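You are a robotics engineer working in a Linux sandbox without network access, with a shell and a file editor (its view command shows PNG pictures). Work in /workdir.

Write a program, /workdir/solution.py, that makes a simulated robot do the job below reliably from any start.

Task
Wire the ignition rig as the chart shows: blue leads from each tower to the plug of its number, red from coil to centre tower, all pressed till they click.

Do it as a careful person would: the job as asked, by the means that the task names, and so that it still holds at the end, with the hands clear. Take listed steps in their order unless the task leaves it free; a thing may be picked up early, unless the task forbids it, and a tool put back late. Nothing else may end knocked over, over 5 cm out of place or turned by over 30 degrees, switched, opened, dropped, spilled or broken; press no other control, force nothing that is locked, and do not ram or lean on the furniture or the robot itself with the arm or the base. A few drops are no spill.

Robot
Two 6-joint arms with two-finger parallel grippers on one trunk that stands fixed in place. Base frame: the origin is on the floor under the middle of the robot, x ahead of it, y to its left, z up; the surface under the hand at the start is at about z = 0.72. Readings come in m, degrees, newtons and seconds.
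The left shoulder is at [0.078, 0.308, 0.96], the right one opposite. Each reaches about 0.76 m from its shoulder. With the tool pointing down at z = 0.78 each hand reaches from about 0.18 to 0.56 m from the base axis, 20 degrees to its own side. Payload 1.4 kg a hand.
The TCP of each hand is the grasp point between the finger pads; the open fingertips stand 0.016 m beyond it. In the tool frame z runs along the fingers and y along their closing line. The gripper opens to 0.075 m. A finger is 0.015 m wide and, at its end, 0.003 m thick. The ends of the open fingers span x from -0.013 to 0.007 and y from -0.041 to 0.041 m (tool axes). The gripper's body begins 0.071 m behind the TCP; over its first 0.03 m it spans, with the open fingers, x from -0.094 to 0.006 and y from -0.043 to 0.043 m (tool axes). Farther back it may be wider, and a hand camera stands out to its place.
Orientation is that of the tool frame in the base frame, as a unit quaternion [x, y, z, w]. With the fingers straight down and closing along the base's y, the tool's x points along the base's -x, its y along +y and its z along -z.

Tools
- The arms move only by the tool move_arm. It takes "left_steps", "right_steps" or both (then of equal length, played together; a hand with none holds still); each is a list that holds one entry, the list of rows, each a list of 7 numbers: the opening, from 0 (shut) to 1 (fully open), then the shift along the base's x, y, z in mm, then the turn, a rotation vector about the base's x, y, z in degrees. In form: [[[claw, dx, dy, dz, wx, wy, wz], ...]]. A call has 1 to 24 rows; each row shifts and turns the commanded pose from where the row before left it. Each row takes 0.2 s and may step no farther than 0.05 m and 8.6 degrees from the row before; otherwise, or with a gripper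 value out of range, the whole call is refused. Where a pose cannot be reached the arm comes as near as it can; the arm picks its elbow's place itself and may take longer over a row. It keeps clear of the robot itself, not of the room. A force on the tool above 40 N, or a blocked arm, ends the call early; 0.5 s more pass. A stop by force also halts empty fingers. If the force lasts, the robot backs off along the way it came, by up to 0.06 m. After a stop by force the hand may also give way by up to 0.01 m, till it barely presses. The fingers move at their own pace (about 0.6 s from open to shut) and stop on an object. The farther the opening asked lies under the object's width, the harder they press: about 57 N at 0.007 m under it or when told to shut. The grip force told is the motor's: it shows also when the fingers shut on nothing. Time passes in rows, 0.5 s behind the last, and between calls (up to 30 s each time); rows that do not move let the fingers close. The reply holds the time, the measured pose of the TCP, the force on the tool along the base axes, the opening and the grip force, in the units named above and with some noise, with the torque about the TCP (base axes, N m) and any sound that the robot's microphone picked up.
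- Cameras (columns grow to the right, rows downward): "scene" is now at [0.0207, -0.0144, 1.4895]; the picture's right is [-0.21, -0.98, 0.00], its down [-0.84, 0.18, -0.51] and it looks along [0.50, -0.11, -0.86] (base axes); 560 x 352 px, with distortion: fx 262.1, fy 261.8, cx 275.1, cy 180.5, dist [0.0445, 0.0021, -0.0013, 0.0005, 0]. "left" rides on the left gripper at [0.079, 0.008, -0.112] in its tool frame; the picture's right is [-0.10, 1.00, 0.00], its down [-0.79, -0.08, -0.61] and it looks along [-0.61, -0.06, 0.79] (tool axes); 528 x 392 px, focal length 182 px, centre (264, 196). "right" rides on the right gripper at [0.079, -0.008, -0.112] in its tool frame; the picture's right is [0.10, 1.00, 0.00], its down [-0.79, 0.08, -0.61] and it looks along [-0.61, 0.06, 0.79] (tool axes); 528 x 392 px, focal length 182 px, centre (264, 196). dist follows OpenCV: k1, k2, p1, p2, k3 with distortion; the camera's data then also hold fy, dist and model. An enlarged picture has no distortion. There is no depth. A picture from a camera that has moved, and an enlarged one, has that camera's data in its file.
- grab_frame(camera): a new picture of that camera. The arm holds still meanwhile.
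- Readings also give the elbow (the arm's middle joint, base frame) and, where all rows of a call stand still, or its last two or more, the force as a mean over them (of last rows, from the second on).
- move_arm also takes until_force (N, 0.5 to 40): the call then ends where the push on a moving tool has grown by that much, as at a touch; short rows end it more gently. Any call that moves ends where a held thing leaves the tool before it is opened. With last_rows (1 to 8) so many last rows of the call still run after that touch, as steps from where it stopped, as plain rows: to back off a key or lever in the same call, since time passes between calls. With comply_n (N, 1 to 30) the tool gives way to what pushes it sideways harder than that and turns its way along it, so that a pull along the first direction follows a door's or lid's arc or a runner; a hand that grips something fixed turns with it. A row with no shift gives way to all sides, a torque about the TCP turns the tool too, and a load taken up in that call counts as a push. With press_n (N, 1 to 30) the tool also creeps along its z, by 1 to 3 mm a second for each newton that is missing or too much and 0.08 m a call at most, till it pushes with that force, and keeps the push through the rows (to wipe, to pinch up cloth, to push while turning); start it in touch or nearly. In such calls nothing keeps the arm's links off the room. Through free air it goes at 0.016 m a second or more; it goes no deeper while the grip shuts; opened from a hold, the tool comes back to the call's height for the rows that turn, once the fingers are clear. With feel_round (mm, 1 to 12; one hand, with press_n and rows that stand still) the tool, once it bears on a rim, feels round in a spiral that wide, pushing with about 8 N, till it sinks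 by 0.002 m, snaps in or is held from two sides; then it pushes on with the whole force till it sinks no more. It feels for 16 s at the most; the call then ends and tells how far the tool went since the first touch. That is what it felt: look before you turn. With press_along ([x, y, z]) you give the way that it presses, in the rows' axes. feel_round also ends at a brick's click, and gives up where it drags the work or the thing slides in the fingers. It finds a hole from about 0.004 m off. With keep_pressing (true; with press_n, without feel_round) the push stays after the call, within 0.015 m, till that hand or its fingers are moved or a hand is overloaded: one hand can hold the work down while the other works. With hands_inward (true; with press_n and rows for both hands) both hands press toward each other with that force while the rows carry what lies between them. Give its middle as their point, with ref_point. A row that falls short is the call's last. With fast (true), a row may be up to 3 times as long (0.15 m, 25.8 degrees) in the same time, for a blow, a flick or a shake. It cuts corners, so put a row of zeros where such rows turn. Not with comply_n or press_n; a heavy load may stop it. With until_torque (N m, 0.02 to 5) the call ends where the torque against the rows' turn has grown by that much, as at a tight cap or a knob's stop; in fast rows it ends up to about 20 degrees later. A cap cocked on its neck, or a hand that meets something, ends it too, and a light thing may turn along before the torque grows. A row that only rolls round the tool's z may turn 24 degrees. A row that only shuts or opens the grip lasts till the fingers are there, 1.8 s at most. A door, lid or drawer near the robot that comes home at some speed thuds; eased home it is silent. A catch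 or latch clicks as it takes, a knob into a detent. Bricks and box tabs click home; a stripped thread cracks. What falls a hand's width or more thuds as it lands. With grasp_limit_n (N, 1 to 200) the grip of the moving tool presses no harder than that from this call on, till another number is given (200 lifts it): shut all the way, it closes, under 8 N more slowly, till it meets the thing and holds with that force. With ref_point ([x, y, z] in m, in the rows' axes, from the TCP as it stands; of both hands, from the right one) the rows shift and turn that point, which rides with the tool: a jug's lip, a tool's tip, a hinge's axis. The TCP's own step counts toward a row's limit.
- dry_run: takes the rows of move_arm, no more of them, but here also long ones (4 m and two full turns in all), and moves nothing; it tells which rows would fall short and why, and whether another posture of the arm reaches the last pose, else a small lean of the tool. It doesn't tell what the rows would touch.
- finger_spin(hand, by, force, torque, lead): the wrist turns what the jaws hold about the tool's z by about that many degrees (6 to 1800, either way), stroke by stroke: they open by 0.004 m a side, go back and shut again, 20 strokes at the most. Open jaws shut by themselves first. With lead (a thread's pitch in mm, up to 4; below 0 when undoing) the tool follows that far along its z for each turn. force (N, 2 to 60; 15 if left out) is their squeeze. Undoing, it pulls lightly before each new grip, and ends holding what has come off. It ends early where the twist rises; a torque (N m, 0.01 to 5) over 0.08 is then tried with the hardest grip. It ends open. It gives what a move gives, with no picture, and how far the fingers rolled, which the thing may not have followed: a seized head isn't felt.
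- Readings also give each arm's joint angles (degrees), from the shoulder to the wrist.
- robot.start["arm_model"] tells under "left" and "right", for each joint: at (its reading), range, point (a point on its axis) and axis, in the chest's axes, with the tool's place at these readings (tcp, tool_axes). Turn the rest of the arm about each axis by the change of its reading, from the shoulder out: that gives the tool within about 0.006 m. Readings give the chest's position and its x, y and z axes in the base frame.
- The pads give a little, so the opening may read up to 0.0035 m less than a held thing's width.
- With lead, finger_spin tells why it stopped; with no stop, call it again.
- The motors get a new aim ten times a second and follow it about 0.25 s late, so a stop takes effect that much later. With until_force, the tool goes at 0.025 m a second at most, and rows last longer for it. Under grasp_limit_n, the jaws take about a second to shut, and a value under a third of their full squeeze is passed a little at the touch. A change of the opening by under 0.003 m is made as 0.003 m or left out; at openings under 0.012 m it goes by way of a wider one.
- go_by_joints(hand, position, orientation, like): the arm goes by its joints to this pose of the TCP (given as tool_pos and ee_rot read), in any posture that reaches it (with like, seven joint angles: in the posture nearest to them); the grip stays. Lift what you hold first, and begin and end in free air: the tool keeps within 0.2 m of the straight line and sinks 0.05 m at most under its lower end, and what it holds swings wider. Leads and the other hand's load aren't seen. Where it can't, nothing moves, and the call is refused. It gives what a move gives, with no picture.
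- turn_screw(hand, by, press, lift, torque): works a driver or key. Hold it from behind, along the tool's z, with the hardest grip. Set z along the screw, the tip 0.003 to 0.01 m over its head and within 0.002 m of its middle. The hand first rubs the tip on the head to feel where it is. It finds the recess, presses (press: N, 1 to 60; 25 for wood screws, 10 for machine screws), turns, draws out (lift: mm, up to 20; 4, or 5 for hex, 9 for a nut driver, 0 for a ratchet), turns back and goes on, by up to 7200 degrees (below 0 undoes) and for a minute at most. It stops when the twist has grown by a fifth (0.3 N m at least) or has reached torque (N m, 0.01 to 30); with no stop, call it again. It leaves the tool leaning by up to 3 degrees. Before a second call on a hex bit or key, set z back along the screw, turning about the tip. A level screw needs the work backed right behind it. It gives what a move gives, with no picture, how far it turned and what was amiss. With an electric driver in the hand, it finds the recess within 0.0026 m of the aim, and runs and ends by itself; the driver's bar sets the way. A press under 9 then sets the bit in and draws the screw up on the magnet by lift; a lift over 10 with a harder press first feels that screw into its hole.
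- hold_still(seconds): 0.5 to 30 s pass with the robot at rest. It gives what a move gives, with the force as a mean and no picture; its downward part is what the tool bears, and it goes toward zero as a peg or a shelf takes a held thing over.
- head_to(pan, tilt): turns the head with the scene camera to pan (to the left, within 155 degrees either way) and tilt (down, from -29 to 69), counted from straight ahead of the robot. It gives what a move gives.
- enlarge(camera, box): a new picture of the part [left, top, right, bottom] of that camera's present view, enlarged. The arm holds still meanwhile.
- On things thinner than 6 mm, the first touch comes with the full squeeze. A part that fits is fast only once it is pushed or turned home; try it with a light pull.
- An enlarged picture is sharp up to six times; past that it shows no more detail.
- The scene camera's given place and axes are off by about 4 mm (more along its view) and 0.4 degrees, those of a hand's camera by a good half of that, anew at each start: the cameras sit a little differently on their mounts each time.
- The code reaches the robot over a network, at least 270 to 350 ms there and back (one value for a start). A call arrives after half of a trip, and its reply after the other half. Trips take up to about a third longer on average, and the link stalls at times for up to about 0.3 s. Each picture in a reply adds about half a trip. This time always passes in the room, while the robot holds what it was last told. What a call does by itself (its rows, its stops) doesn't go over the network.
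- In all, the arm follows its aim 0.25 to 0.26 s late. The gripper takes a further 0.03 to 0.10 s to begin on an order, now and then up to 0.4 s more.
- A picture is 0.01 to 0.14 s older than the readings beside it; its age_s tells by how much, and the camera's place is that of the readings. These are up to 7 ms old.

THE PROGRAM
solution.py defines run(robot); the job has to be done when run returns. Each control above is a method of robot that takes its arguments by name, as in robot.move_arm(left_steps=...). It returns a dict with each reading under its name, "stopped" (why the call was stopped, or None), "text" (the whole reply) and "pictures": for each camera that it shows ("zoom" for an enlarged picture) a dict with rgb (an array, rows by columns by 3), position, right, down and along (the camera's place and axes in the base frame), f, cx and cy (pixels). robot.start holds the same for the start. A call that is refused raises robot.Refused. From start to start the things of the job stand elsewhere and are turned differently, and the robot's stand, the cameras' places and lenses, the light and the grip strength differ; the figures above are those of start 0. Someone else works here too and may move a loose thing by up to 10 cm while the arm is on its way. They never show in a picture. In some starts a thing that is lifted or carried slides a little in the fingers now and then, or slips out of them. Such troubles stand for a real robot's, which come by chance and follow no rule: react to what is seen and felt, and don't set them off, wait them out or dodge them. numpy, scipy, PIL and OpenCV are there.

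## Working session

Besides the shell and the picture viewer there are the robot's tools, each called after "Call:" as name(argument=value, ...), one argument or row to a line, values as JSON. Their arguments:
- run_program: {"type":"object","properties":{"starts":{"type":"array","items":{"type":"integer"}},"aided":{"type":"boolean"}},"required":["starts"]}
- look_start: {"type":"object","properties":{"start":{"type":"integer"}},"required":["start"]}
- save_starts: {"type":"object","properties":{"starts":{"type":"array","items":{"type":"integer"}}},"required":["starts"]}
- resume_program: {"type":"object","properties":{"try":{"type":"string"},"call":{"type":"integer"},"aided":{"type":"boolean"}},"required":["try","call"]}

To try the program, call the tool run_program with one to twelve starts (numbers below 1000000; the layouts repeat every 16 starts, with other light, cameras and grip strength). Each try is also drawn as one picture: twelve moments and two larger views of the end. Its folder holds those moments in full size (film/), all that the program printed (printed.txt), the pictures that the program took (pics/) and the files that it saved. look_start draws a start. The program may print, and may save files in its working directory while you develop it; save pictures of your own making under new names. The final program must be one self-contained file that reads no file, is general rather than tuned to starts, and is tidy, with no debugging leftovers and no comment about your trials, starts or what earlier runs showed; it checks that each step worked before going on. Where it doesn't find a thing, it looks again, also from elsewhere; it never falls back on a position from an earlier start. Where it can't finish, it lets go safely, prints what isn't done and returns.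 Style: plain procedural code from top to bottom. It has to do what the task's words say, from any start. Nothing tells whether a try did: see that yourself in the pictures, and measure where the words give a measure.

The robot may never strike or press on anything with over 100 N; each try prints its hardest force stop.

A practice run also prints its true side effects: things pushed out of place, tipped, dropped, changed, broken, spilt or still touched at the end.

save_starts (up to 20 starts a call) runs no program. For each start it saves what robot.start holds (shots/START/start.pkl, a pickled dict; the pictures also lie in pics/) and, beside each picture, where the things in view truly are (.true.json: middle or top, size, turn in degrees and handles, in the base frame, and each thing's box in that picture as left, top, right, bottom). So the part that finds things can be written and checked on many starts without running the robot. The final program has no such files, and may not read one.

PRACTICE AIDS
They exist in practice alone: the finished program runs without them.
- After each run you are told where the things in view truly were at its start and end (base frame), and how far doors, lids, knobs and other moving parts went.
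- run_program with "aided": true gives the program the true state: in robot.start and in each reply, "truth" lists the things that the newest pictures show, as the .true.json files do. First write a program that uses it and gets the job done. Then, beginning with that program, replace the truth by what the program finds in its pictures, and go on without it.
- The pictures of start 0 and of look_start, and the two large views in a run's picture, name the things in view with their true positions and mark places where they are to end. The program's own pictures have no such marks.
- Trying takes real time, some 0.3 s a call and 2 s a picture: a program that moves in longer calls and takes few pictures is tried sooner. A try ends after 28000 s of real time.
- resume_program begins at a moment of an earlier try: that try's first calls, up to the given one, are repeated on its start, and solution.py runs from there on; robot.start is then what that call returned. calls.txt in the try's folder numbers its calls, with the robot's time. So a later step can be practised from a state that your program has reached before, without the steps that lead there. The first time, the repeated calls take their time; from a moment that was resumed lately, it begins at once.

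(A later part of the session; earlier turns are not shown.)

```bash
cd /workdir; cat src/p8_air.py
```

```text
# ---------------------------------------------------------------- taking the boots of a hanging lead

TAKE_OPENING = 0.04
PINCH_OPENING = 0.03
STAND_OFF = 0.07
HANG = CABLE_LENGTH + 0.02


def hang_line(holder, q):
    """Top and bottom of the space in which a lead may hang from a hand."""
    top = forward(holder, q)[..., :3, 3]
    return top, top - HANG * UP


def hanging(holder):
    """The gaps that a lead hanging from a hand needs on a way."""
    def gaps(q):
        top, bottom = hang_line(holder, q[holder])
        return (np.minimum(bench_distance(bottom), trunk_distance(bottom)) - 0.04,
                sight_gap(top - 0.03 * UP, bottom, *body_balls(holder, q[holder])) - 0.075,
                sight_gap(top, bottom, *arm_balls(OTHER[holder], q[OTHER[holder]], FULL_OPENING)) - 0.09)
    return gaps


def well_inside(points):
    """The nearest places that are far enough from the table's edges and the chart for a lead to fall there."""
    return carry(rig_pose(), np.clip(to_rig(points), [0.0, -0.17, 0], [0.11, 0.25, 9]))


def off_table(points):
    return norm(points - well_inside(points))


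def hoist(hand):
    """Draw a held lead up until it hangs free. Gives False, and puts it back, where it is caught on something."""
    rest(OTHER[hand])
    mishaps, start = S.pops + S.stops, tool(hand)[:3, 3]
    care = {"until_force": min(20 + 6 * len(S.missed), 39)} if S.plugged or on_rig(start) else {}
    draw_to(hand, well_inside(np.r_[start[:2], 1.1]), 0.07, **care)
    if S.pops + S.stops == mishaps:
        return True
    S.missed.append(start)
    retrace()
    return False


def holding_cost(hand, T, q):
    """How poor a place and posture are for holding a lead up."""
    return 10 * off_table(T[:, :3, 3]) + 15 * np.maximum(0.2 - np.minimum(joint_room(hand, q), np.nan_to_num(q[:, 2]) - 0.35), 0)


def holding_places(hand, count, y, spread):
    """Random places between the arms at which to hold a lead up, some of them high, and what their height costs."""
    higher = 0.22 * S.random.random(count) ** 2.5
    places = [0.43, y, 1.24 if hand in S.held else 1.19] + S.random.normal(size=(count, 3)) * spread + np.outer(higher, UP)
    return places, 3 * higher


def holding_poses(hand, count):
    """Random poses in which a hand holds a lead up between the arms and leaves room for the other hand."""
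    s = SIDE[hand]
    yaw, pitch = s * S.random.uniform(-1.7, 0.2, count), S.random.uniform(-0.2, 1.0, count)
    R = turn(2, yaw) @ turn(1, np.pi / 2 + pitch) @ turn(2, S.random.uniform(-2.0, 2.0, count))
    places, cost = holding_places(hand, count, 0.03 * s, [0.05, 0.06, 0.02])
    T = pose(R, places)
    q = joints_for(hand, T)
    cost = cost + holding_cost(hand, T, q) + 12 * np.maximum((1.27 if hand in S.held else 1.2) - T[:, 2, 3], 0)
    if hand in S.held:  # a cable that leaves the tail upward may fall across the gripper
        cost = cost + 4 * np.maximum(-(T @ S.held[hand])[:, 2, 0] - 0.2, 0) + 2 * np.maximum(0.25 - pitch, 0)
    else:
        cost = cost + 3 * np.maximum(np.abs(R[:, 2, 0]) - 0.15, 0) + 0.5 * np.abs(yaw + 1.1 * s) + np.abs(pitch - 0.35)
    return T[cost < 3], q[cost < 3], cost[cost < 3]


def present(hand, lower_side=None):
    """Hold a lead up, with the given direction of the tool pointing down as far as it can, or else in any new way."""
    T, q, cost = holding_poses(hand, 6000)
    if lower_side is None:
        cost = cost + 1.5 * np.cos(norm(rotvec(T[:, :3, :3] @ tool(hand)[:3, :3].T))) + 0.5 * S.random.normal(size=6) @ q.T
    else:
        cost = cost + 2 * T[:, 2, :3] @ lower_side + 0.5 * np.abs(q[:, 4] - np.pi / 2)
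    return len(q) and travel({hand: q[cost.argmin()]}, 0.12, hanging(hand))


def views_of_lead(holder, middle):
    """Pictures of a hanging lead from the free hand's camera, at places far apart, and from the scene camera."""
    hand = OTHER[holder]
    S.claw[hand] = FULL_OPENING
    ends = middle + 0.13 * np.vstack([np.eye(3), -np.eye(3)])
    usual = viewing_poses(hand, middle, 0.34, 0.44, (-0.3, 0.5), 14000)
    options = np.vstack([usual, viewing_poses(hand, middle, 0.27, 0.44, (-0.5, 0.75), 25000)])
    room = sight_gap(middle + 0.05 * UP, middle - 0.15 * UP, *arm_balls(hand, options, FULL_OPENING))
    eyes = (forward(hand, options) @ mount(hand))[:, :3, 3]
    cost = (0.4 * (sight_gap(eyes, middle, *arm_balls(holder, joints(holder), 0.01)) < 0.03) + 0.12 * (np.arange(len(options)) >= len(usual))
            + 3 * np.maximum(0.34 - norm(eyes - middle), 0) + 4 * np.maximum(0.15 - room, 0) + 9 * (room < 0.11))
    sides = unit(eyes - middle)
    visited, views = [unit(camera_now("scene")[:3, 3] - middle)], []
    for _ in range(6 * bool(len(options))):
        novelty = np.min([norm(sides - side) for side in visited], 0).clip(max=0.8)
        k = (novelty - 0.1 * norm(options - joints(hand)) - cost - 9 * (novelty < 0.2)).argmax()
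        if len(views) == 3 or novelty[k] < 0.2 or room[k] < 0.11:
            break
        visited.append(sides[k])
        if travel({hand: options[k]}, extra=hanging(holder)):
            views.append(look(hand, ends, 0.04))
    return views[::-1] + [look("scene", ends, 0.04)]


def own_length(views, colour, line, known):
    """How much of a line at least two pictures show as cable, apart from points that are known already."""
    seen = sum((sample(colours(view)[colour], project(view, line)) > 0.3)
               & (norm(project(view, line)[:, None] - project(view, known)).min(1) > 0.008 * view.scale) for view in views)
    return STEP * np.sum(seen >= 2)


def attached(lines, points):
    """Those of the lines that touch the points or, by way of each other, hang on them."""
    joined = []
    for _ in range(3):
        known = cKDTree(np.vstack([points] + joined))
        joined = [line for line in lines if len(line) and known.query(line)[0].min() < 0.03]
    return joined


def scan_lead(holder, colour, middle):
    """Look at the lead that hangs about a place. Gives its free boots, points all over it, and whether other leads hang on it."""
    top = tool(holder)[:3, 3]
    held = tool(holder) @ S.held[holder] if holder in S.held else None
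    views = views_of_lead(holder, middle)
    keep('air', views, holder, colour)
    if len(views) < 3:
        return [], top[None], False

    def around(points):
        near = (norm(points[..., :2] - top[:2]) < 0.22) & (points[..., 2] < top[2] + 0.12) & (points[..., 2] > 0.87)
        near[near] = bench_distance(points[near]) > 0.025
        return near

    def free(points):
        return around(points) & (True if held is None else norm(points - carry(held, PIN_MIDDLE)) > 0.025)

    boots = [boot for boot in find_boots(views, colour, free) if held is None or norm(boot.pose[:3, 3] - held[:3, 3]) > 0.035]
    lines = [boot.line[around(boot.line)] for boot in boots]
    lines += attached([line[around(line)] for line in trace_cables(views, colour, around)], np.vstack([top] + lines))
    lengths = [own_length(views, colour, line, np.vstack([top] + lines[:k])) for k, line in enumerate(lines)]
    lines = [line for k, line in enumerate(lines) if k < len(boots) or lengths[k] > 0.4 * STEP * len(line)]
    other_colour = "red" if colour == "blue" else "blue"
    tangled = (len(boots) > (2 if held is None else 1) or sum(sorted(lengths)[-2:]) > 1.5 * CABLE_LENGTH
               or any(len(boot.line) > 16 for boot in find_boots(views, other_colour, free)))
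    if held is not None:
        tangled |= any(norm(boot.line - carry(held, TAIL_END)).min() + norm(np.diff(boot.line[::5], axis=0)).sum() > CABLE_LENGTH + 0.08
                       for boot in boots)
    say('scan', [(round(b.share, 2), 6 * len(b.line) - 6) for b in boots], [int(1000 * l) for l in lengths if l], 'tangled' * int(tangled))
    pins = [carry(boot.pose, np.outer([-0.3, 0.3, 1], PIN_TIP)) for boot in boots]
    return [boot.pose for boot in boots], np.vstack([top] + lines + pins), tangled


def lead_gap(hand, q, points):
    """Gap between an arm with its fingers ready and points of a lead, for each of several cases."""
    centres, radii = arm_balls(hand, q, TAKE_OPENING)
    square = dot(centres, centres)[:, :, None] + dot(points, points)[:, None] - 2 * centres @ np.swapaxes(points, 1, 2)
    return (np.sqrt(np.maximum(square, 0)) - radii[:, None]).min((1, 2))


def hanging_twist(B):
    """The heading at which a cable would end up that leaves a boot's tail and bends straight down."""
    tail = -B[..., :3, 0]
    axis = np.cross(tail, -UP)
    pin = (rotation(unit(axis) * np.arccos(-tail[..., 2:].clip(-1, 1))) @ B[..., :3, 2:3])[..., 0]
    return np.arctan2(pin[..., 1], pin[..., 0])


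def holder_moves(holder):
    """Ways to move the holding hand: joint angles, how the lead would move, the cost, and whether that is a guess."""
    T, count = tool(holder), 4000
    yaws = S.random.uniform(-2.2, 2.2, count)
    places, cost = holding_places(holder, count, 0.0, [0.06, 0.09, 0.03])
    level = pose(turn(2, yaws) @ T[:3, :3], places)
    q = joints_for(holder, level)
    cost = cost + holding_cost(holder, level, q) + 0.1 * np.abs(yaws)
    usable = np.flatnonzero(cost < 3)[:550]
    tilted, tilted_q, tilted_cost = (part[:400] for part in holding_poses(holder, count))
    moves = tilted @ inverse(T)
    if holder in S.held:
        twist = hanging_twist(tilted @ S.held[holder]) - hanging_twist(T @ S.held[holder])
        root = carry(S.held[holder], [-0.07, 0, 0])
        moves = pose(turn(2, twist), carry(tilted, root)) @ pose(np.eye(3), -carry(T, root))
    return (np.vstack([q[usable], tilted_q]), np.vstack([level[usable] @ inverse(T), moves]),
            np.r_[cost[usable], 0.5 * tilted_cost + 1.6 + 1.5 * (1 - moves[:, 2, 2])],
            np.arange(len(usable) + len(moves)) >= len(usable))


def snag_costs(takes, points):
    """For each pose of the tool, how much of a lead lies where the fingers pass as they come in and shut."""
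    x, y, z = np.moveaxis(carry(inverse(takes), points), -1, 0)
    within = np.minimum(0.021 - z, np.minimum(0.011 - x, x + 0.012 + 0.65 * (0.016 - z)))
    aside = 7 * np.clip((np.abs(y) - 0.005) / 0.008, 0, 1)
    threaded = 12 * np.clip(-(z + 0.004) / 0.008, 0, 1) * np.clip((x + 0.022) / 0.02, 0, 1)
    return (np.clip(within / 0.006, 0, 1) * np.maximum(aside, threaded) * (np.abs(y) < TAKE_OPENING / 2 + 0.015)).max(1)


def cheapest(cost, count, jitter):
    """Indices of so many of the low costs, picked a little at random."""
    return np.unravel_index(np.argsort(cost + S.random.uniform(0, jitter, cost.shape), None)[:count], cost.shape)


def choose_take(holder, boots, points, grip_cost, guess_cost):
    """The cheapest way for the free hand to get one of the boots, with a move of the holding hand."""
    hand = OTHER[holder]
    q, moves, move_cost, guessed = holder_moves(holder)
    move_cost, best = move_cost + guess_cost * guessed, SimpleNamespace(cost=np.inf, guessed=False)
    for B in boots:
        takes = moves[:, None] @ B @ GRIPS
        near, far = joints_for(hand, takes), joints_for(hand, backed(takes, STAND_OFF))
        room = np.minimum(np.minimum(joint_room(hand, near), joint_room(hand, far) + 0.08), np.nan_to_num(near[..., 2]) - 0.4)
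        behind = -carry(inverse(B @ GRIPS), points.mean(0))[:, 2]
        cost = (move_cost[:, None] + grip_cost + snag_costs(B @ GRIPS, points)
                + 30 * np.maximum(0.3 - room, 0) ** 2 + 99 * (room < 0.1)
                + 25 * np.maximum((0.97 if holder in S.held else 1.11) - takes[..., 2, 3], 0) + 10 * off_table(takes[..., :3, 3])
                + (20 * np.maximum(behind - 0.02, 0) + 3 * np.maximum(takes[..., 2, 2] - 0.3, 0)) * (holder not in S.held))
        m, g = cheapest(cost, 1200, 3.0)
        cost, others = cost[m, g], carry(moves[m], points[norm(points - carry(B, GRIP_POINT)) > 0.035])
        for postures in np.nan_to_num([near[m, g], far[m, g]]):
            gap = np.minimum(arms_gap(hand, postures, TAKE_OPENING, q[m], 0.01), room_gaps(hand, postures, TAKE_OPENING).min(1))
            cost = cost + 60 * np.maximum(0.04 - gap, 0) + 99 * (gap < 0.018) + 100 * np.maximum(0.018 - lead_gap(hand, postures, others), 0)
        k = cost.argmin()
        if cost[k] < best.cost:
            best = SimpleNamespace(cost=cost[k], boot=B, index=g[k], guessed=guessed[m[k]],
                                   goals={holder: q[m[k]], hand: far[m[k], g[k]]})
    return best


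def refit_boot(views, colour, start, spread, trust):
    """Fit a boot from a start and, if little of its outline is found, from starts rolled about its pin and its tail."""
    found, shares, _ = fit_boot(views, colour, start, spread, trust)
    if shares[0] < 0.7:
        for twist in ([0, 0, 0.6], [0, 0, -0.6], [0.35, 0, 0], [-0.35, 0, 0]):
            other, other_shares, _ = fit_boot(views, colour, found @ pose(rotation(twist), np.zeros(3)), spread, trust)
            if other_shares.sum() > shares.sum() + 0.08:
                found, shares = other, other_shares
    return found, shares


def follow_boot(hand, colour, B, doubt):
    """Look at a hanging boot that should be near the pose B until it is found at rest. Gives its pose or None."""
    still = False
    for _ in range(5):
        views = boot_views(hand, B, 0.012 + 2 * doubt)
        spread = np.r_[[doubt] * 3, [0.06 + 10 * doubt] * 3]
        tries = S.random.normal(size=(4000, 6)) * spread
        start = likely_boots(views, colour, B @ pose(rotation(tries[:, 3:]), tries[:, :3]), 1)[0] if doubt > 0.004 else B
        found, shares = refit_boot(views, colour, start, np.minimum(spread, [0.003] * 3 + [0.15] * 3), 1.5 * spread)
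        keep('hand', views, found); d = inverse(B) @ found
        say('   follow', shares.round(2), (d[:3, 3] * 1000).round(1), np.degrees(rotvec(d[:3, :3])).round())
        if shares.max() > 0.4 and shares[0] > 0.2:
            moved = norm(carry(found, GRIP_POINT) - carry(B, GRIP_POINT))
            if moved < 0.002 or (still and moved < 0.004):
                return found
            B, doubt, still = found, np.clip(moved / 2, 0.003, 0.008), True
        else:
            doubt = min(1.5 * doubt, 0.015)
    return None


def holds_boot(hand):
    return 0.0072 < opening(hand) < 0.0135


def holds_firmly(hand):
    """Whether the fingers have a boot's tail, and not just its thin end, about which it would pivot."""
    return holds_boot(hand) and opening(hand) > 0.009


def measure_grip(hand, colour, doubt):
    """Find anew how the boot sits in the fingers. Gives whether the pictures showed it there."""
    views = boot_views(hand, tool(hand) @ S.held[hand], 0.012)
    spread = np.array([doubt, doubt, doubt, 0.2, 0.12, 0.08])
    found, shares, _ = fit_boot(views, colour, tool(hand) @ S.held[hand], spread, spread, GRIP_POINT)
    keep('hand', views, found); d = inverse(tool(hand) @ S.held[hand]) @ found
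    say('   grip', hand, shares.round(2), ((carry(d, GRIP_POINT) - GRIP_POINT) * 1000).round(1), np.degrees(rotvec(d[:3, :3])).round())
    if shares[0] > 0.35:
        S.held[hand] = inverse(tool(hand)) @ found
    return shares[0] > 0.35


def let_go(hand, width, distance=0.05):
    """Open the fingers and draw them back."""
    S.held.pop(hand, None)
    set_grip(hand, width)
    T = tool(hand)
    for way in (backed(T, distance), shifted(backed(T, distance / 2), distance / 2 * UP), backed(T, distance / 2)):
        if joint_room(hand, joints_for(hand, way)) > 0:
            return not glide({hand: way}, 0.08)
    return False


def close_in(hand, colour, B, grip, doubt):
    """Bring the fingers round a boot in the air, looking again on the way, and shut them. Gives the boot's pose or None."""
    for distance in (0.03, 0.0):
        B = follow_boot(hand, colour, B, doubt)
        if B is None or glide({hand: backed(B @ grip, distance)}, 0.06):
            return None
        settle(hand, backed(B @ grip, distance), tolerance=0.002 if distance else 0.001)
        doubt = 0.003
    set_grip(hand, 0.0)
    say('closed', opening(hand))
    return B


def shifted_grip(hand, grip):
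    """The grip moved along the tail, away from the barrel or the cable that the fingers have shut on."""
    return shifted(grip, [-0.003, 0, 0]) if opening(hand) > 0.01 else backed(shifted(grip, [0.002, 0, 0]), -0.002)


def shut_on_tail(hand, colour, B, grip):
    """Open the fingers that stand round a boot's tail and shut them on it, up to three times. Gives the boot's pose."""
    for _ in range(3):
        set_grip(hand, PINCH_OPENING)
        found = follow_boot(hand, colour, B, 0.004)
        B = B if found is None else found
        say('   tail', found is not None, ((B @ grip - tool(hand))[:3, 3] * 1000).round(1))
        glide({hand: B @ grip}, 0.04)
        settle(hand, B @ grip)
        set_grip(hand, 0.0)
        say('closed', opening(hand))
        if holds_firmly(hand):
            break
        grip = shifted_grip(hand, grip)
    return B


def confirm_grip(hand, colour, B, doubt):
    """Note a boot as held. Gives whether the opening and the pictures bear that out."""
    S.held[hand] = inverse(tool(hand)) @ B
    return holds_boot(hand) and measure_grip(hand, colour, doubt)


def hand_over(giver):
    """Bring the cable down in front of the hand that has its boot, so that it cannot fall across that hand, and let go of it."""
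    taker, now, count = OTHER[giver], joints(giver), 1000
    T = tool(taker)
    span = max(norm(tool(giver)[:3, 3] - T[:3, 3]), 0.07)
    places = T[:3, 3] + min(span, 0.1) * unit(T[:3, 2] + S.random.normal(0, 0.6, (count, 3)))
    q = reach_for(giver, now + S.random.normal(0, 0.3, (count, 6)) * [0, 0, 0, 1, 1, 1], places)
    top, bottom = hang_line(giver, q)
    gap = np.minimum(arms_gap(giver, q, TAKE_OPENING, joints(taker), 0.01), room_gaps(giver, q, TAKE_OPENING).min(1))
    cost = (25 * np.maximum(0.14 - sight_gap(top, bottom, *body_balls(taker, joints(taker))), 0) + 15 * np.maximum(top[:, 2] - T[2, 3], 0)
            + 25 * np.maximum(0.08 - sight_gap(top - 0.03 * UP, bottom, *body_balls(giver, q)), 0) + 0.7 * norm(q - now) + 100 * norm(top - places)
            + 100 * np.maximum(0.035 - gap, 0) + 20 * np.maximum(0.12 - np.minimum(joint_room(giver, q), q[:, 2] - 0.35), 0) + 10 * off_table(top))
    before = tool(giver)[:3, 3]
    ok = travel({giver: q[cost.argmin()]}, 0.08, lambda q: [3 * (span + 0.003 - norm(forward(giver, q[giver])[:, :3, 3] - T[:3, 3]))], 0.01)
    say('hand over', ok, 'cost %.1f' % cost.min(), carry(inverse(T), before).round(2), carry(inverse(T), tool(giver)[:3, 3]).round(2), (tool(giver) - T)[2, 3].round(2))
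    rest_of_lead = carry(inverse(T), tool(giver)[:3, 3] - 0.05 * UP)
    let_go(giver, TAKE_OPENING, STAND_OFF)
    for most_lack in (0.005, 0.02):
        away = travel({giver: S.rest[giver]}, extra=hanging(taker), most_lack=most_lack)
        if present(taker, unit(unit(rest_of_lead) - S.held[taker][:3, 0])) and away:
            break


def lies_in_the_way(names, held_lead):
    """Whether a loose cable lies between two sockets, where a lead would trap it. Its places are noted."""
    course = np.linspace(*map(socket_place, names), 12) - 0.02 * UP
    view = look("scene", course, 0.09)
    loose = []
    for colour in COLOURS:
        places, doubtful = unexplained_cable(view, colour, np.vstack([S.strands, held_lead]))
        loose.append(places[~doubtful | (cKDTree(S.seen_before).query(places)[0] > 0.018)])
    pixels = project(view, np.vstack(loose))
    apart = norm(pixels[:, None] - project(view, course)) / view.scale
    near = apart.min(1) < 0.04
    length = STEP * len(np.unique(np.floor(pixels[near] / view.scale / STEP), axis=0))
    keep('way', view, pixels, near); say('in the way', round(length, 3))
    S.in_the_way = course[apart.argmin(1)[near & (length > 0.09)]]
    return length > 0.09


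def take_boot(holder, plan):
    """Get the free hand a boot of the lead that hangs from the holder. Gives what went wrong, or None."""
    hand = OTHER[holder]
    grip_cost, missed, drop = grip_costs(plan, hand), 0.0, 0.19 if holder in S.held else 0.08
    for attempt in range(8):
        if not (holds_boot(holder) if holder in S.held else holds_cable(holder)):
            return "lost"
        root = carry(tool(holder) @ S.held[holder], [-0.07, 0, 0]) if holder in S.held else tool(holder)[:3, 3]
        boots, points, tangled = scan_lead(holder, plan.colour, root - drop * UP)
        if tangled:
            boots, points, tangled = scan_lead(holder, plan.colour, (points.min(0) + points.max(0)) / 2)
        drop = np.clip(0.72 * (points[0, 2] - points[:, 2].min()), 0.16 if holder in S.held else 0.07, 0.22)
        if tangled:
            S.tangles += 1
            return "tangled"
        if plan.clearings < 2 and len(open_jobs()) > 1 and lies_in_the_way(plan.names, points):
            plan.clearings += 1
            return "in the way"
        take = choose_take(holder, boots, points, grip_cost + missed, 0.7 * attempt)
        say('take cost %.1f' % take.cost, *([take.guessed, np.degrees([LEANS[take.index], TILTS[take.index]]).round()] if take.cost < 99 else []))
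        if take.cost > 4.5 + 1.5 * take.guessed + (0.9 + 0.4 * take.guessed) * attempt + 2 * plan.given_up:
            present(holder)
            continue
        if take.guessed:
            travel({holder: take.goals[holder]}, 0.12, hanging(holder))
            continue
        B, carried = inverse(tool(holder)) @ take.boot, carry(inverse(tool(holder)), points)
        S.claw[hand] = TAKE_OPENING
        if not travel(take.goals, 0.12, lambda q: [lead_gap(hand, q[hand], carry(forward(holder, q[holder]), carried)) - 0.04]):
            continue
        wait(1.5)
        B = close_in(hand, plan.colour, tool(holder) @ B, GRIPS[take.index], 0.008)
        if B is not None and opening(hand) > 0.004 and not holds_firmly(hand):
            B = shut_on_tail(hand, plan.colour, B, shifted_grip(hand, GRIPS[take.index]))
        if B is not None and confirm_grip(hand, plan.colour, B, 0.002):
            say('plan cost %.1f' % heading_costs(plan).min())
            if holder not in S.held:
                hand_over(holder)
            return None
        missed = missed + 1.2 * np.exp(-((LEANS - LEANS[take.index]) / 0.35) ** 2)
        let_go(hand, TAKE_OPENING, STAND_OFF)
        retrace()
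    plan.given_up += 1
    return "no grip"


def over_cables(hand, q):
    """Gap between an arm and the space over the rig that plugged cables may fill."""
    centres, radii = arm_balls(hand, q, TAKE_OPENING)
    x, y, z = np.moveaxis(to_rig(centres), -1, 0)
    return (box_distance(np.abs(x - 0.01) - 0.15, np.abs(y) - 0.15, z - (0.89 if S.plugged else 0.0)) - radii).min(-1)


def lay_down(hand):
    """Lay the hanging lead out on the table beside the rig, where the fewest cables are, and let go of it."""
    rest(OTHER[hand])
    count = 8000
    way, right = rig_pose()[:3, 0], S.random.random(count) < 0.4
    y = np.where(right, S.random.uniform(-0.22, -0.195, count), S.random.uniform(0.215, 0.255, count))
    middle = carry(rig_pose(), np.c_[S.random.normal(0.06, 0.012, count), y, TABLE_Z + S.random.uniform(0.04, 0.08, count)])
    T = frame(S.random.normal(0, 0.45, (count, 3)) - UP, S.random.normal(size=(count, 3)), middle - 0.08 * way)
    high = shifted(T, 0.28 * UP + 0.16 * way)
    q, above = joints_for(hand, T), joints_for(hand, high)
    room = np.minimum(np.minimum(joint_room(hand, q), joint_room(hand, above)), np.nan_to_num(q[:, 2]) - 0.35)
    index = np.flatnonzero(room > 0.05)[:900]
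    q, above, way_back = q[index], above[index], None
    if len(index):
        gap = np.min([room_gaps(hand, q, TAKE_OPENING).min(1), strand_gap(hand, q, TAKE_OPENING), over_cables(hand, q) + 0.01], 0)
        apart = to_rig(np.vstack([S.loose, S.strands]))[:, :2] - to_rig(middle[index])[:, None, :2]
        crowd = np.exp(-dot(apart / [0.15, 0.05], apart / [0.15, 0.05])).sum(1)
        cost = (0.3 * norm(above - joints(hand)) + 150 * np.maximum(0.03 - gap, 0) + 2 * crowd / (crowd.max() + 10) + 1.5 * right[index]
                + 10 * middle[index, 2])
        for k, most_lack in zip(np.argsort(cost)[::5], (0.006, 0.008, 0.012, 0.02)):
            say('lay down', hand, to_rig(middle[index[k]]).round(2), crowd[k].round(), crowd.max().round(), gap[k].round(3))
            draw_to(hand, np.r_[high[index[k], :2, 3], tool(hand)[2, 3]], 0.1)
            if travel({hand: above[k]}, 0.1, lambda q: ()) and travel({hand: q[k]}, 0.07, lambda q: (), most_lack):
                way_back = above[k]
                break
    let_go(hand, TAKE_OPENING)
    if way_back is not None:
        travel({hand: way_back}, 0.1, lambda q: ())
    rest(hand)
```

```bash
cd /workdir; cat src/p9_seat.py
```

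```text
# ---------------------------------------------------------------- pressing the boots in

PIN_LENGTH = PIN_TIP[2] - BARREL_BASE
HOVER = 0.022
PUSHES = (6, 11, 15, 19, 22, 25, 28, 31, 34, 36)  # newtons


def winding(T, toward):
    """By what angle a cable from the fingers toward a point misses the hand's body and the boot that they hold."""
    way = unit(((toward - T[..., :3, 3])[..., None, :] @ T[..., :3, :3])[..., 0, :])
    angles = np.radians(np.arange(50, 226, 12))
    return np.arccos((way[..., :1] * np.sin(angles) + way[..., 2:] * np.cos(angles)).max(-1).clip(-1, 1))


def cable_gaps(tools, boots):
    """What the cable between two boots has to spare: in its length, and in keeping off the tools that hold them."""
    ends = [carry(B, TAIL_END - [0.03, 0, 0]) for B in boots]
    gaps = [CABLE_LENGTH - 0.1 - norm(ends[0] - ends[1])]
    for T, end in zip(tools, ends[::-1]):
        gaps.append(0.04 * (winding(T, end) - 0.7))
        gaps.append(0.5 * (sight_gap(*ends, carry(T, HAND_BALLS[:, :3]), HAND_BALLS[:, 3]) - 0.015 - 0.3 * gaps[0]))
    return gaps


def carrying(plan):
    """The gaps that the held boots and their cable need on a way."""
    def gaps(q):
        tools = [forward(hand, q[hand]) for hand in S.held]
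        boots = [T @ held for T, held in zip(tools, S.held.values())]
        return ([bench_distance(carry(B, PIN_TIP)) - 0.025 for B in boots]
                + cable_gaps(tools, boots + [S.plugged[name] for name in plan.names if name in S.plugged]))
    return gaps


def strained():
    """Whether the cable pulls hard on the hands that hold its boots."""
    forces = [np.array(S.last[hand + "_force"]) for hand in S.held]
    return norm(forces[0] - forces[1]) > 30 and norm(forces).min() > 12 if len(forces) == 2 else any(norm(force) > 26 for force in forces)


def over_socket(hand, name, angle, height):
    """The tool's pose that has the pin's tip at a height over a socket."""
    return shifted(seated(name, angle), (PIN_LENGTH + height) * UP) @ inverse(S.held[hand])


def waiting_posture(hand, own, busy):
    """Where a hand can wait with its boot while the other works at the pose busy: cost and joint angles."""
    other, count = OTHER[hand], 6000
    shifts = S.random.normal(size=(count, 3)) * [0.08, 0.08, 0.05] + [0, 0.05 * SIDE[hand], 0.07]
    turns = S.random.normal(0, 0.45, (count, 3))
    T = pose(rotation(turns) @ own[:3, :3], own[:3, 3] + shifts)
    q, low = joints_for(hand, T), shifted(busy, -HOVER * UP)
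    spare, *clear = cable_gaps([T, low], [T @ S.held[hand], low @ S.held[other]])
    cost = (2 * norm(shifts) + 0.4 * norm(turns) + 60 * np.maximum(0.025 - spare, 0) + 12 * np.maximum(spare - 0.05, 0)
            + 60 * np.maximum(0.012 - np.array(clear), 0).sum(0)
            + 20 * np.maximum(0.12 - np.minimum(joint_room(hand, q), np.nan_to_num(q[:, 2]) - 0.35), 0)
            + 60 * np.maximum(0.05 - bench_distance(carry(T @ S.held[hand], PIN_TIP)), 0))
    index = np.argsort(cost)[:900]
    index = index[cost[index] < 20]
    if not len(index):
        return np.inf, np.full(6, np.nan)
    q, cost = q[index], cost[index]
    gaps = [room_gaps(hand, q, 0.01).min(1), strand_gap(hand, q, 0.01) + 0.015]
    for way in (busy, shifted(busy, -(HOVER + PIN_LENGTH) * UP), backed(shifted(busy, -HOVER * UP), 0.04)):
        posture = joints_for(other, way)
        if not np.isnan(posture).any():
            gaps.append(arms_gap(hand, q, 0.01, posture, RELEASE_OPENING))
    gap = np.min(gaps, 0)
    cost = cost + 80 * np.maximum(0.04 - gap, 0) + 99 * (gap < 0.01)
    return cost.min(), q[cost.argmin()]


def bear(hand, point, aim, upright, forces):
    """Aim the soft joints so that a point of the tool exerts the forces, one to a row. Gives the new aim."""
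    q = joints_for(hand, pose(upright, carry(read_pose(hand), point) - upright @ point))
    goals = forward(hand, q + np.asarray(forces) @ yielding(hand, q, point).T)
    if np.isnan(goals).any():
        return aim
    rows = 1 + int(norm(rotvec(goals[0, :3, :3] @ aim[:3, :3].T)) / 0.05)
    stopped = play({hand: list(between(aim, goals[0], np.arange(1, rows + 1) / rows)) + list(goals[1:])}, aim)
    return read_pose(hand) if stopped else goals[-1]


def pushing(force, rocking=0.0):
    """The forces of a push straight down; a sideways force that goes round once frees a pin that sticks."""
    return np.vstack([np.zeros(3), rocking * heading(np.linspace(0, 2 * np.pi, 7 if rocking else 0)), np.zeros((2, 3))]) - force * UP


def push_to_click(hand, point, aim, forces, limit):
    """Push harder step by step, till the click or till the force read passes the limit, and ease off. Gives whether it came."""
    clicks, start, upright = S.clicks, carry(read_pose(hand), point), read_pose(hand)[:3, :3]
    for force in forces:
        aim = bear(hand, point, aim, upright, pushing(force, 2.0 * (force > 12)))
        gone = carry(read_pose(hand), point) - start
        say('   push', force, (gone * 1000).round(1), F(hand).round())
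        if S.clicks > clicks or S.last["stopped"] or norm(S.last[hand + "_force"]) > limit or norm(gone[:2]) > 0.006 + 0.0004 * force:
            break
    bear(hand, point, aim, upright, pushing(0))
    return S.clicks > clicks


def pull_out(hand, name):
    """Draw the held boot up and clear of a socket, pulling harder while it sticks. Gives whether it came."""
    aim, tip, force = read_pose(hand), carry(S.held[hand], PIN_TIP), 0
    upright, height, stops = aim[:3, :3], (carry(tool(hand), tip) - socket_place(name))[2], 0
    for _ in range(20):
        before, pops = height, S.pops
        aim = bear(hand, tip, aim, upright, pushing(-force))
        height = (carry(tool(hand), tip) - socket_place(name))[2]
        say('   pull', force, round(1000 * height, 1), F(hand).round(), opening(hand))
        stops += bool(S.last["stopped"])
        if height > 0.0008 * force - 0.003 or not holds_boot(hand) or stops == 2:
            break
        force = 5 if S.pops > pops or height > before + 0.012 else min(force + 4, 38)
    bear(hand, tip, aim, upright, pushing(0))
    return holds_boot(hand) and height > -0.003 and not glide({hand: shifted(tool(hand), 0.03 * UP)}, 0.05)


def inched(hand, point, shifts):
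    """Poses (as read) that shift a point of the tool by shoulder and elbow alone, as the soft wrist sticks in small moves."""
    now = read_pose(hand)
    q = np.tile(np.nan_to_num(joints_for(hand, now)), (len(shifts), 1))
    return forward(hand, reach_for(hand, q, carry(now, point) + shifts, point))


def inch(hand, point, shift):
    return play({hand: inched(hand, point, np.outer(eased(1 + int(norm(shift) / 0.005)), shift))})


def pin_view(hand, hole):
    return look(hand, np.vstack([hole, carry(tool(hand) @ S.held[hand], np.array([PIN_TIP, TAIL_END, BOOT_TOP]))]), 0.017)


def sight_pin(hand, colour, hole, reach):
    """Find the held boot's pin anew, and a socket's hole in the same picture. Gives the hole, or None."""
    view = pin_view(hand, hole)
    shift, share = centre_pin(view, colour, tool(hand) @ S.held[hand])
    B = shifted(tool(hand) @ S.held[hand], shift * (share > 0.55))
    S.held[hand] = inverse(tool(hand)) @ B
    found, score = find_hole(view, hole, reach, [B])
    keep('pin', view, B, found)
    say('   pin', ((carry(B, PIN_TIP) - found) * 1000).round(1), 'read', ((carry(B, PIN_TIP) - hole) * 1000).round(1), round(score, 2), round(share, 2))
    return found if score > 0.3 else None


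def pin_miss(view, B, hole):
    """By how much a pin that has been set down missed the hole, or None where its tip has gone in behind the near rim."""
    found, score = find_hole(view, hole, 0.007, [B])
    tip, centre = carry(B, PIN_TIP), found if score > 0.3 else hole
    sight = unit(tip - view.T[:3, 3])
    miss, ahead = tip - centre - sight * (tip - centre)[2] / sight[2], unit(sight * [1, 1, 0])
    beyond, aside = -dot(miss, ahead), norm(np.cross(miss, ahead))
    rim = centre - 0.0041 * ahead + np.outer([-0.0006, 0, 0.0006], np.cross(UP, ahead))
    on_rim = sample(colours(view)["yellow"], project(view, rim)).mean() > 0.5
    hidden = sample(colours(view)["yellow"], project(view, tip + 0.0007 * unit(B[:3, 2] - sight * dot(sight, B[:3, 2])))) < 0.5
    lined_up = beyond > (0.002 if hidden else 0.003) and aside < 0.002
    sunk = (tip - hole)[2] < -0.0075 and hidden and (lined_up or (score < 0.3 and aside < 0.004))
    keep('pin', view, B, found)
    say('   land u %.1f v %.1f z %.1f' % (1000 * dot(miss, ahead), 1000 * np.cross(ahead, miss)[2], 1000 * (tip - centre)[2]), round(score, 2), 'brass %.1f' % (not hidden), ((tip - hole) * 1000).round(1), 'rim' * int(on_rim), 'cover %.0f' % (100 * cable_over(view, hole, [B])))
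    return None if norm((tip - hole)[:2]) < 0.0065 and (sunk or (lined_up and not on_rim)) else miss


def enter(hand, name, plan):
    """Steer the held pin over a socket and set it down, till it goes in. Gives the hole's place and the arm's aim, or None."""
    hole, seen, landings = socket_place(name), False, 0
    bias = 0.001 * unit((camera_now(hand)[:3, 3] - hole) * [1, 1, 0])
    for step in range(20):
        found = sight_pin(hand, plan.colour, hole, 0.006 if seen else 0.012)
        if found is not None:
            hole, seen = found, True
        if landings == 6 or (step >= 2 and not seen) or not holds_boot(hand):
            plan.barred += not seen
            break
        tip = carry(S.held[hand], PIN_TIP)
        way = hole + bias - carry(tool(hand), tip)
        if seen and way[2] > -0.012 and norm(way[:2]) < 0.0035:
            path = inched(hand, tip, np.vstack([way * [1, 1, 0.3], way * [1, 1, 0.7], way, way - 0.003 * UP]))
            if play({hand: path}):
                break
            upright = path[-1][:3, :3]
            aim = bear(hand, tip, path[-1], upright, np.vstack([np.outer([-2, -4], UP), pushing(min(7 + 1.5 * landings, 11), 1.5)]))
            view, B = pin_view(hand, hole), tool(hand) @ S.held[hand]
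            miss, covered = pin_miss(view, B, hole), cable_over(view, hole, [B]) > 0.035 * 1.5 ** plan.covered
            if miss is None and not covered:
                return hole, aim
            bear(hand, tip, aim, upright, pushing(0))
            if covered:
                say('COVERED')
                plan.covered += 1
                plan.barred += 1
                break
            bias, landings = bias - 0.45 * miss / max(norm(miss) / 0.0045, 1), landings + 1
            way = np.maximum(hole - carry(tool(hand), tip), 0) * UP + 0.002 * UP
        if inch(hand, tip, way + 0.007 * UP):
            break
    return None


def shut_empty(hand):
    """Shut the fingers on nothing, drawing farther back as long as they catch something. They stay open otherwise."""
    for _ in range(2):
        if opening(hand) > 0.002:
            set_grip(hand, 0.0)
        if opening(hand) < 0.002:
            return True
        say('   caught', opening(hand))
        let_go(hand, TAKE_OPENING, 0.03)
    return False


def pressing_pose(hand, name, B):
    """The best way to set a corner of the shut fingertips on a boot's top: its cost, the tool's pose and the corner."""
    leans, tilts = (a.ravel() for a in np.meshgrid(np.radians([-30, -15, 0, 15, 30]), np.radians([12, 20, 30])))
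    R = seated(name, HEADINGS)[:, None, :3, :3] @ turn(0, leans) @ turn(1, -tilts)
    corners = np.broadcast_to(np.c_[0 * leans + 0.004, 0.0025 * np.sign(leans), 0 * leans + 0.016], R.shape[:-1])
    T = pose(R, carry(B, BOOT_TOP) - dot(R, corners[..., None, :]))
    q = np.nan_to_num(joints_for(hand, T))
    gap = arms_gap(hand, q, 0.0, joints(OTHER[hand]), opening(OTHER[hand]))
    cost = (pressing_costs(hand, T, corners, 0.0) + 5 * leans ** 2 + 0.5 * norm(q - joints(hand)) + 80 * np.maximum(0.035 - gap, 0)
            + S.random.uniform(0, 0.3, gap.shape))
    return cost.min(), T.reshape(-1, 4, 4)[cost.argmin()], corners.reshape(-1, 3)[cost.argmin()]


def press_home(hand, name, colour, B):
    """Press a boot that stands in its socket home with the shut fingertips.

    Gives whether it clicked, or None where the boot is not there.
    """
    cost, T, corner = pressing_pose(hand, name, B)
    say('press', name, round(cost, 1))
    shut_empty(hand)
    if cost > 50 or not travel({hand: joints_for(hand, shifted(T, 0.035 * UP))}, 0.1) or not shut_empty(hand):
        return False
    glide({hand: shifted(T, 0.015 * UP)}, 0.05)
    clicked = False
    for step in range(8):
        views = boot_views(hand, B, 0.016)
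        spread = np.array([0.002 if step else 0.004] * 2 + [0.002, 0.06, 0.06, 0.15])
        found, shares, _ = fit_boot(views, colour, B, spread, spread)
        keep('hand', views, found)
        if shares.max() < 0.25 and max(find_hole(view, socket_place(name), 0.007)[1] for view in views) > 0.45:
            say('   top gone', shares.round(2))
            clicked = None
            break
        if shares[0] > 0.17:
            sight = found[:3, 3] - views[0].T[:3, 3]
            B = shifted(found, sight * (B[2, 3] - found[2, 3]) / sight[2])
        way = carry(B, BOOT_TOP) - carry(tool(hand), corner)
        say('   top', shares.round(2), (-way * 1000).round(1))
        if way[2] > -0.009 and norm(way[:2]) < 0.002 + 0.0004 * step:
            path = inched(hand, corner, np.outer(eased(4), way - 0.004 * UP))
            clicked = not play({hand: path}) and push_to_click(hand, corner, path[-1], PUSHES, 37)
            break
        if inch(hand, corner, way + max(-way[2] - 0.008, 0.005) * UP):
            break
    glide({hand: shifted(T, 0.035 * UP)}, 0.06)
    return clicked


def insert(hand, name, angle, plan):
    """Put the held boot's pin into a socket and press till it clicks. Gives whether the boot is left there."""
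    for _ in range(2):
        T, clicks = over_socket(hand, name, angle, HOVER), S.clicks
        if glide({hand: T}, 0.05) or not holds_boot(hand) or strained():
            return False
        settle(hand, T, carry(S.held[hand], PIN_TIP), 0.005, 2)
        say('   hover', np.degrees(rotvec(tool(hand)[:3, :3] @ T[:3, :3].T)).round(1), F(hand).round(), 'q3 %.0f' % np.degrees(joints(hand)[2]))
        hole, aim = enter(hand, name, plan) or (None, None)
        say('ENTER', aim is not None)
        if aim is not None:
            tip = carry(S.held[hand], PIN_TIP)
            can_press = pressing_pose(hand, name, seated(name, angle))[0] < 50
            clicked = push_to_click(hand, tip, aim, PUSHES[1:5 if can_press else None], 28 if can_press else 36) or S.clicks > clicks
            offset = carry(tool(hand), tip) - hole
            say('   eased', clicked, (offset * 1000).round(1), F(hand).round())
            if clicked or (offset[2] < -0.0065 and norm(offset[:2]) < 0.0075):
                let_go(hand, RELEASE_OPENING, 0.06)
                B = shifted(seated(name, angle), max(PIN_LENGTH + offset[2], 0.003) * UP)
                for _ in range(3):
                    if clicked is False:
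                        clicked = press_home(hand, name, plan.colour, B)
                if clicked is False and not draw_out([hand], name, shifted(seated(name, angle), 0.003 * UP)):
                    S.unclicked.append(name)
                    return True
                return bool(clicked)
        if not pull_out(hand, name) or not measure_grip(hand, plan.colour, 0.0012) or aim is None:
            break
    return False


def approach(plan, best):
    """Bring one held boot over its socket; the other hand, if it holds one too, waits nearby. Gives the hand and whether it got there."""
    hover = {hand: over_socket(hand, best.sockets[hand], best.angles[hand], HOVER) for hand in S.held}
    first = {hand: 0.4 * hand_costs(plan, hand)[0, best.index[0], way] for hand, way in zip(SIDE, best.index[1:])}
    for hand in best.anew:
        hover[hand] = shifted(seated(best.sockets[hand], best.angles[hand]), 0.07 * UP) @ GRIPS[grip_costs(plan, hand).argmin()]
    stops = S.stops
    for most_lack in (0.005, 0.007, 0.012, 0.02) if len(S.held) == 2 else (0.02,):
        hand, goals = next(iter(S.held)), {}
        if len(S.held) == 2:
            waits = {hand: waiting_posture(hand, hover[hand], hover[OTHER[hand]]) for hand in SIDE}
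            hand = max(SIDE, key=lambda hand: (hand not in best.anew, waits[hand][0] + first[hand]))
            goals[OTHER[hand]] = waits[OTHER[hand]][1]
            first[hand] -= 2
            say('waits', {h: round(w[0], 1) for h, w in waits.items()})
        goals[hand] = joints_for(hand, shifted(hover[hand], 0.015 * UP))
        arrived = travel(goals, 0.12, carrying(plan), most_lack)
        if arrived or S.stops > stops:
            break
    return hand, arrived


def seat_boot(plan):
    """Press in one of the held boots, or let go of one where both are held too awkwardly."""
    best = best_seating(plan)
    share, angles = best.sockets, best.angles
    if len(best.anew) == 2:
        say('both anew')
        let_go(S.random.choice(best.anew), TAKE_OPENING, STAND_OFF)
        return
    hand, arrived = approach(plan, best)
    name, covered = share[hand], plan.covered
    say('seat', hand, name, {h: np.degrees(t).round() for h, t in angles.items()}, 'cost %.1f' % best.cost, np.degrees(rotvec(S.held[hand][:3, :3].T)).round())
    if arrived and not strained() and holds_boot(hand) and measure_grip(hand, plan.colour, 0.0012):
        cost = heading_costs(plan)
        if cost[best.index] > cost.min() + 2 or hand in best_seating(plan).anew:
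            return
        if insert(hand, name, angles[hand], plan):
            S.plugged[name], plan.regrips, plan.covered, plan.barred = seated(name, angles[hand]), 0, 0, 0
            rest(hand)
            return
    say('seat failed', arrived, strained(), [F(h).round() for h in S.held])
    apart = off_heading(angles[hand])
    plan.failed[name] += 1 + 4 * (apart < 0.9) if plan.covered > covered else 3 + 5 * (apart < 0.4)
    if hand not in S.held:
        rest(hand)
    elif strained() and (not retrace() or strained()):
        let_go(hand, TAKE_OPENING, STAND_OFF)
```

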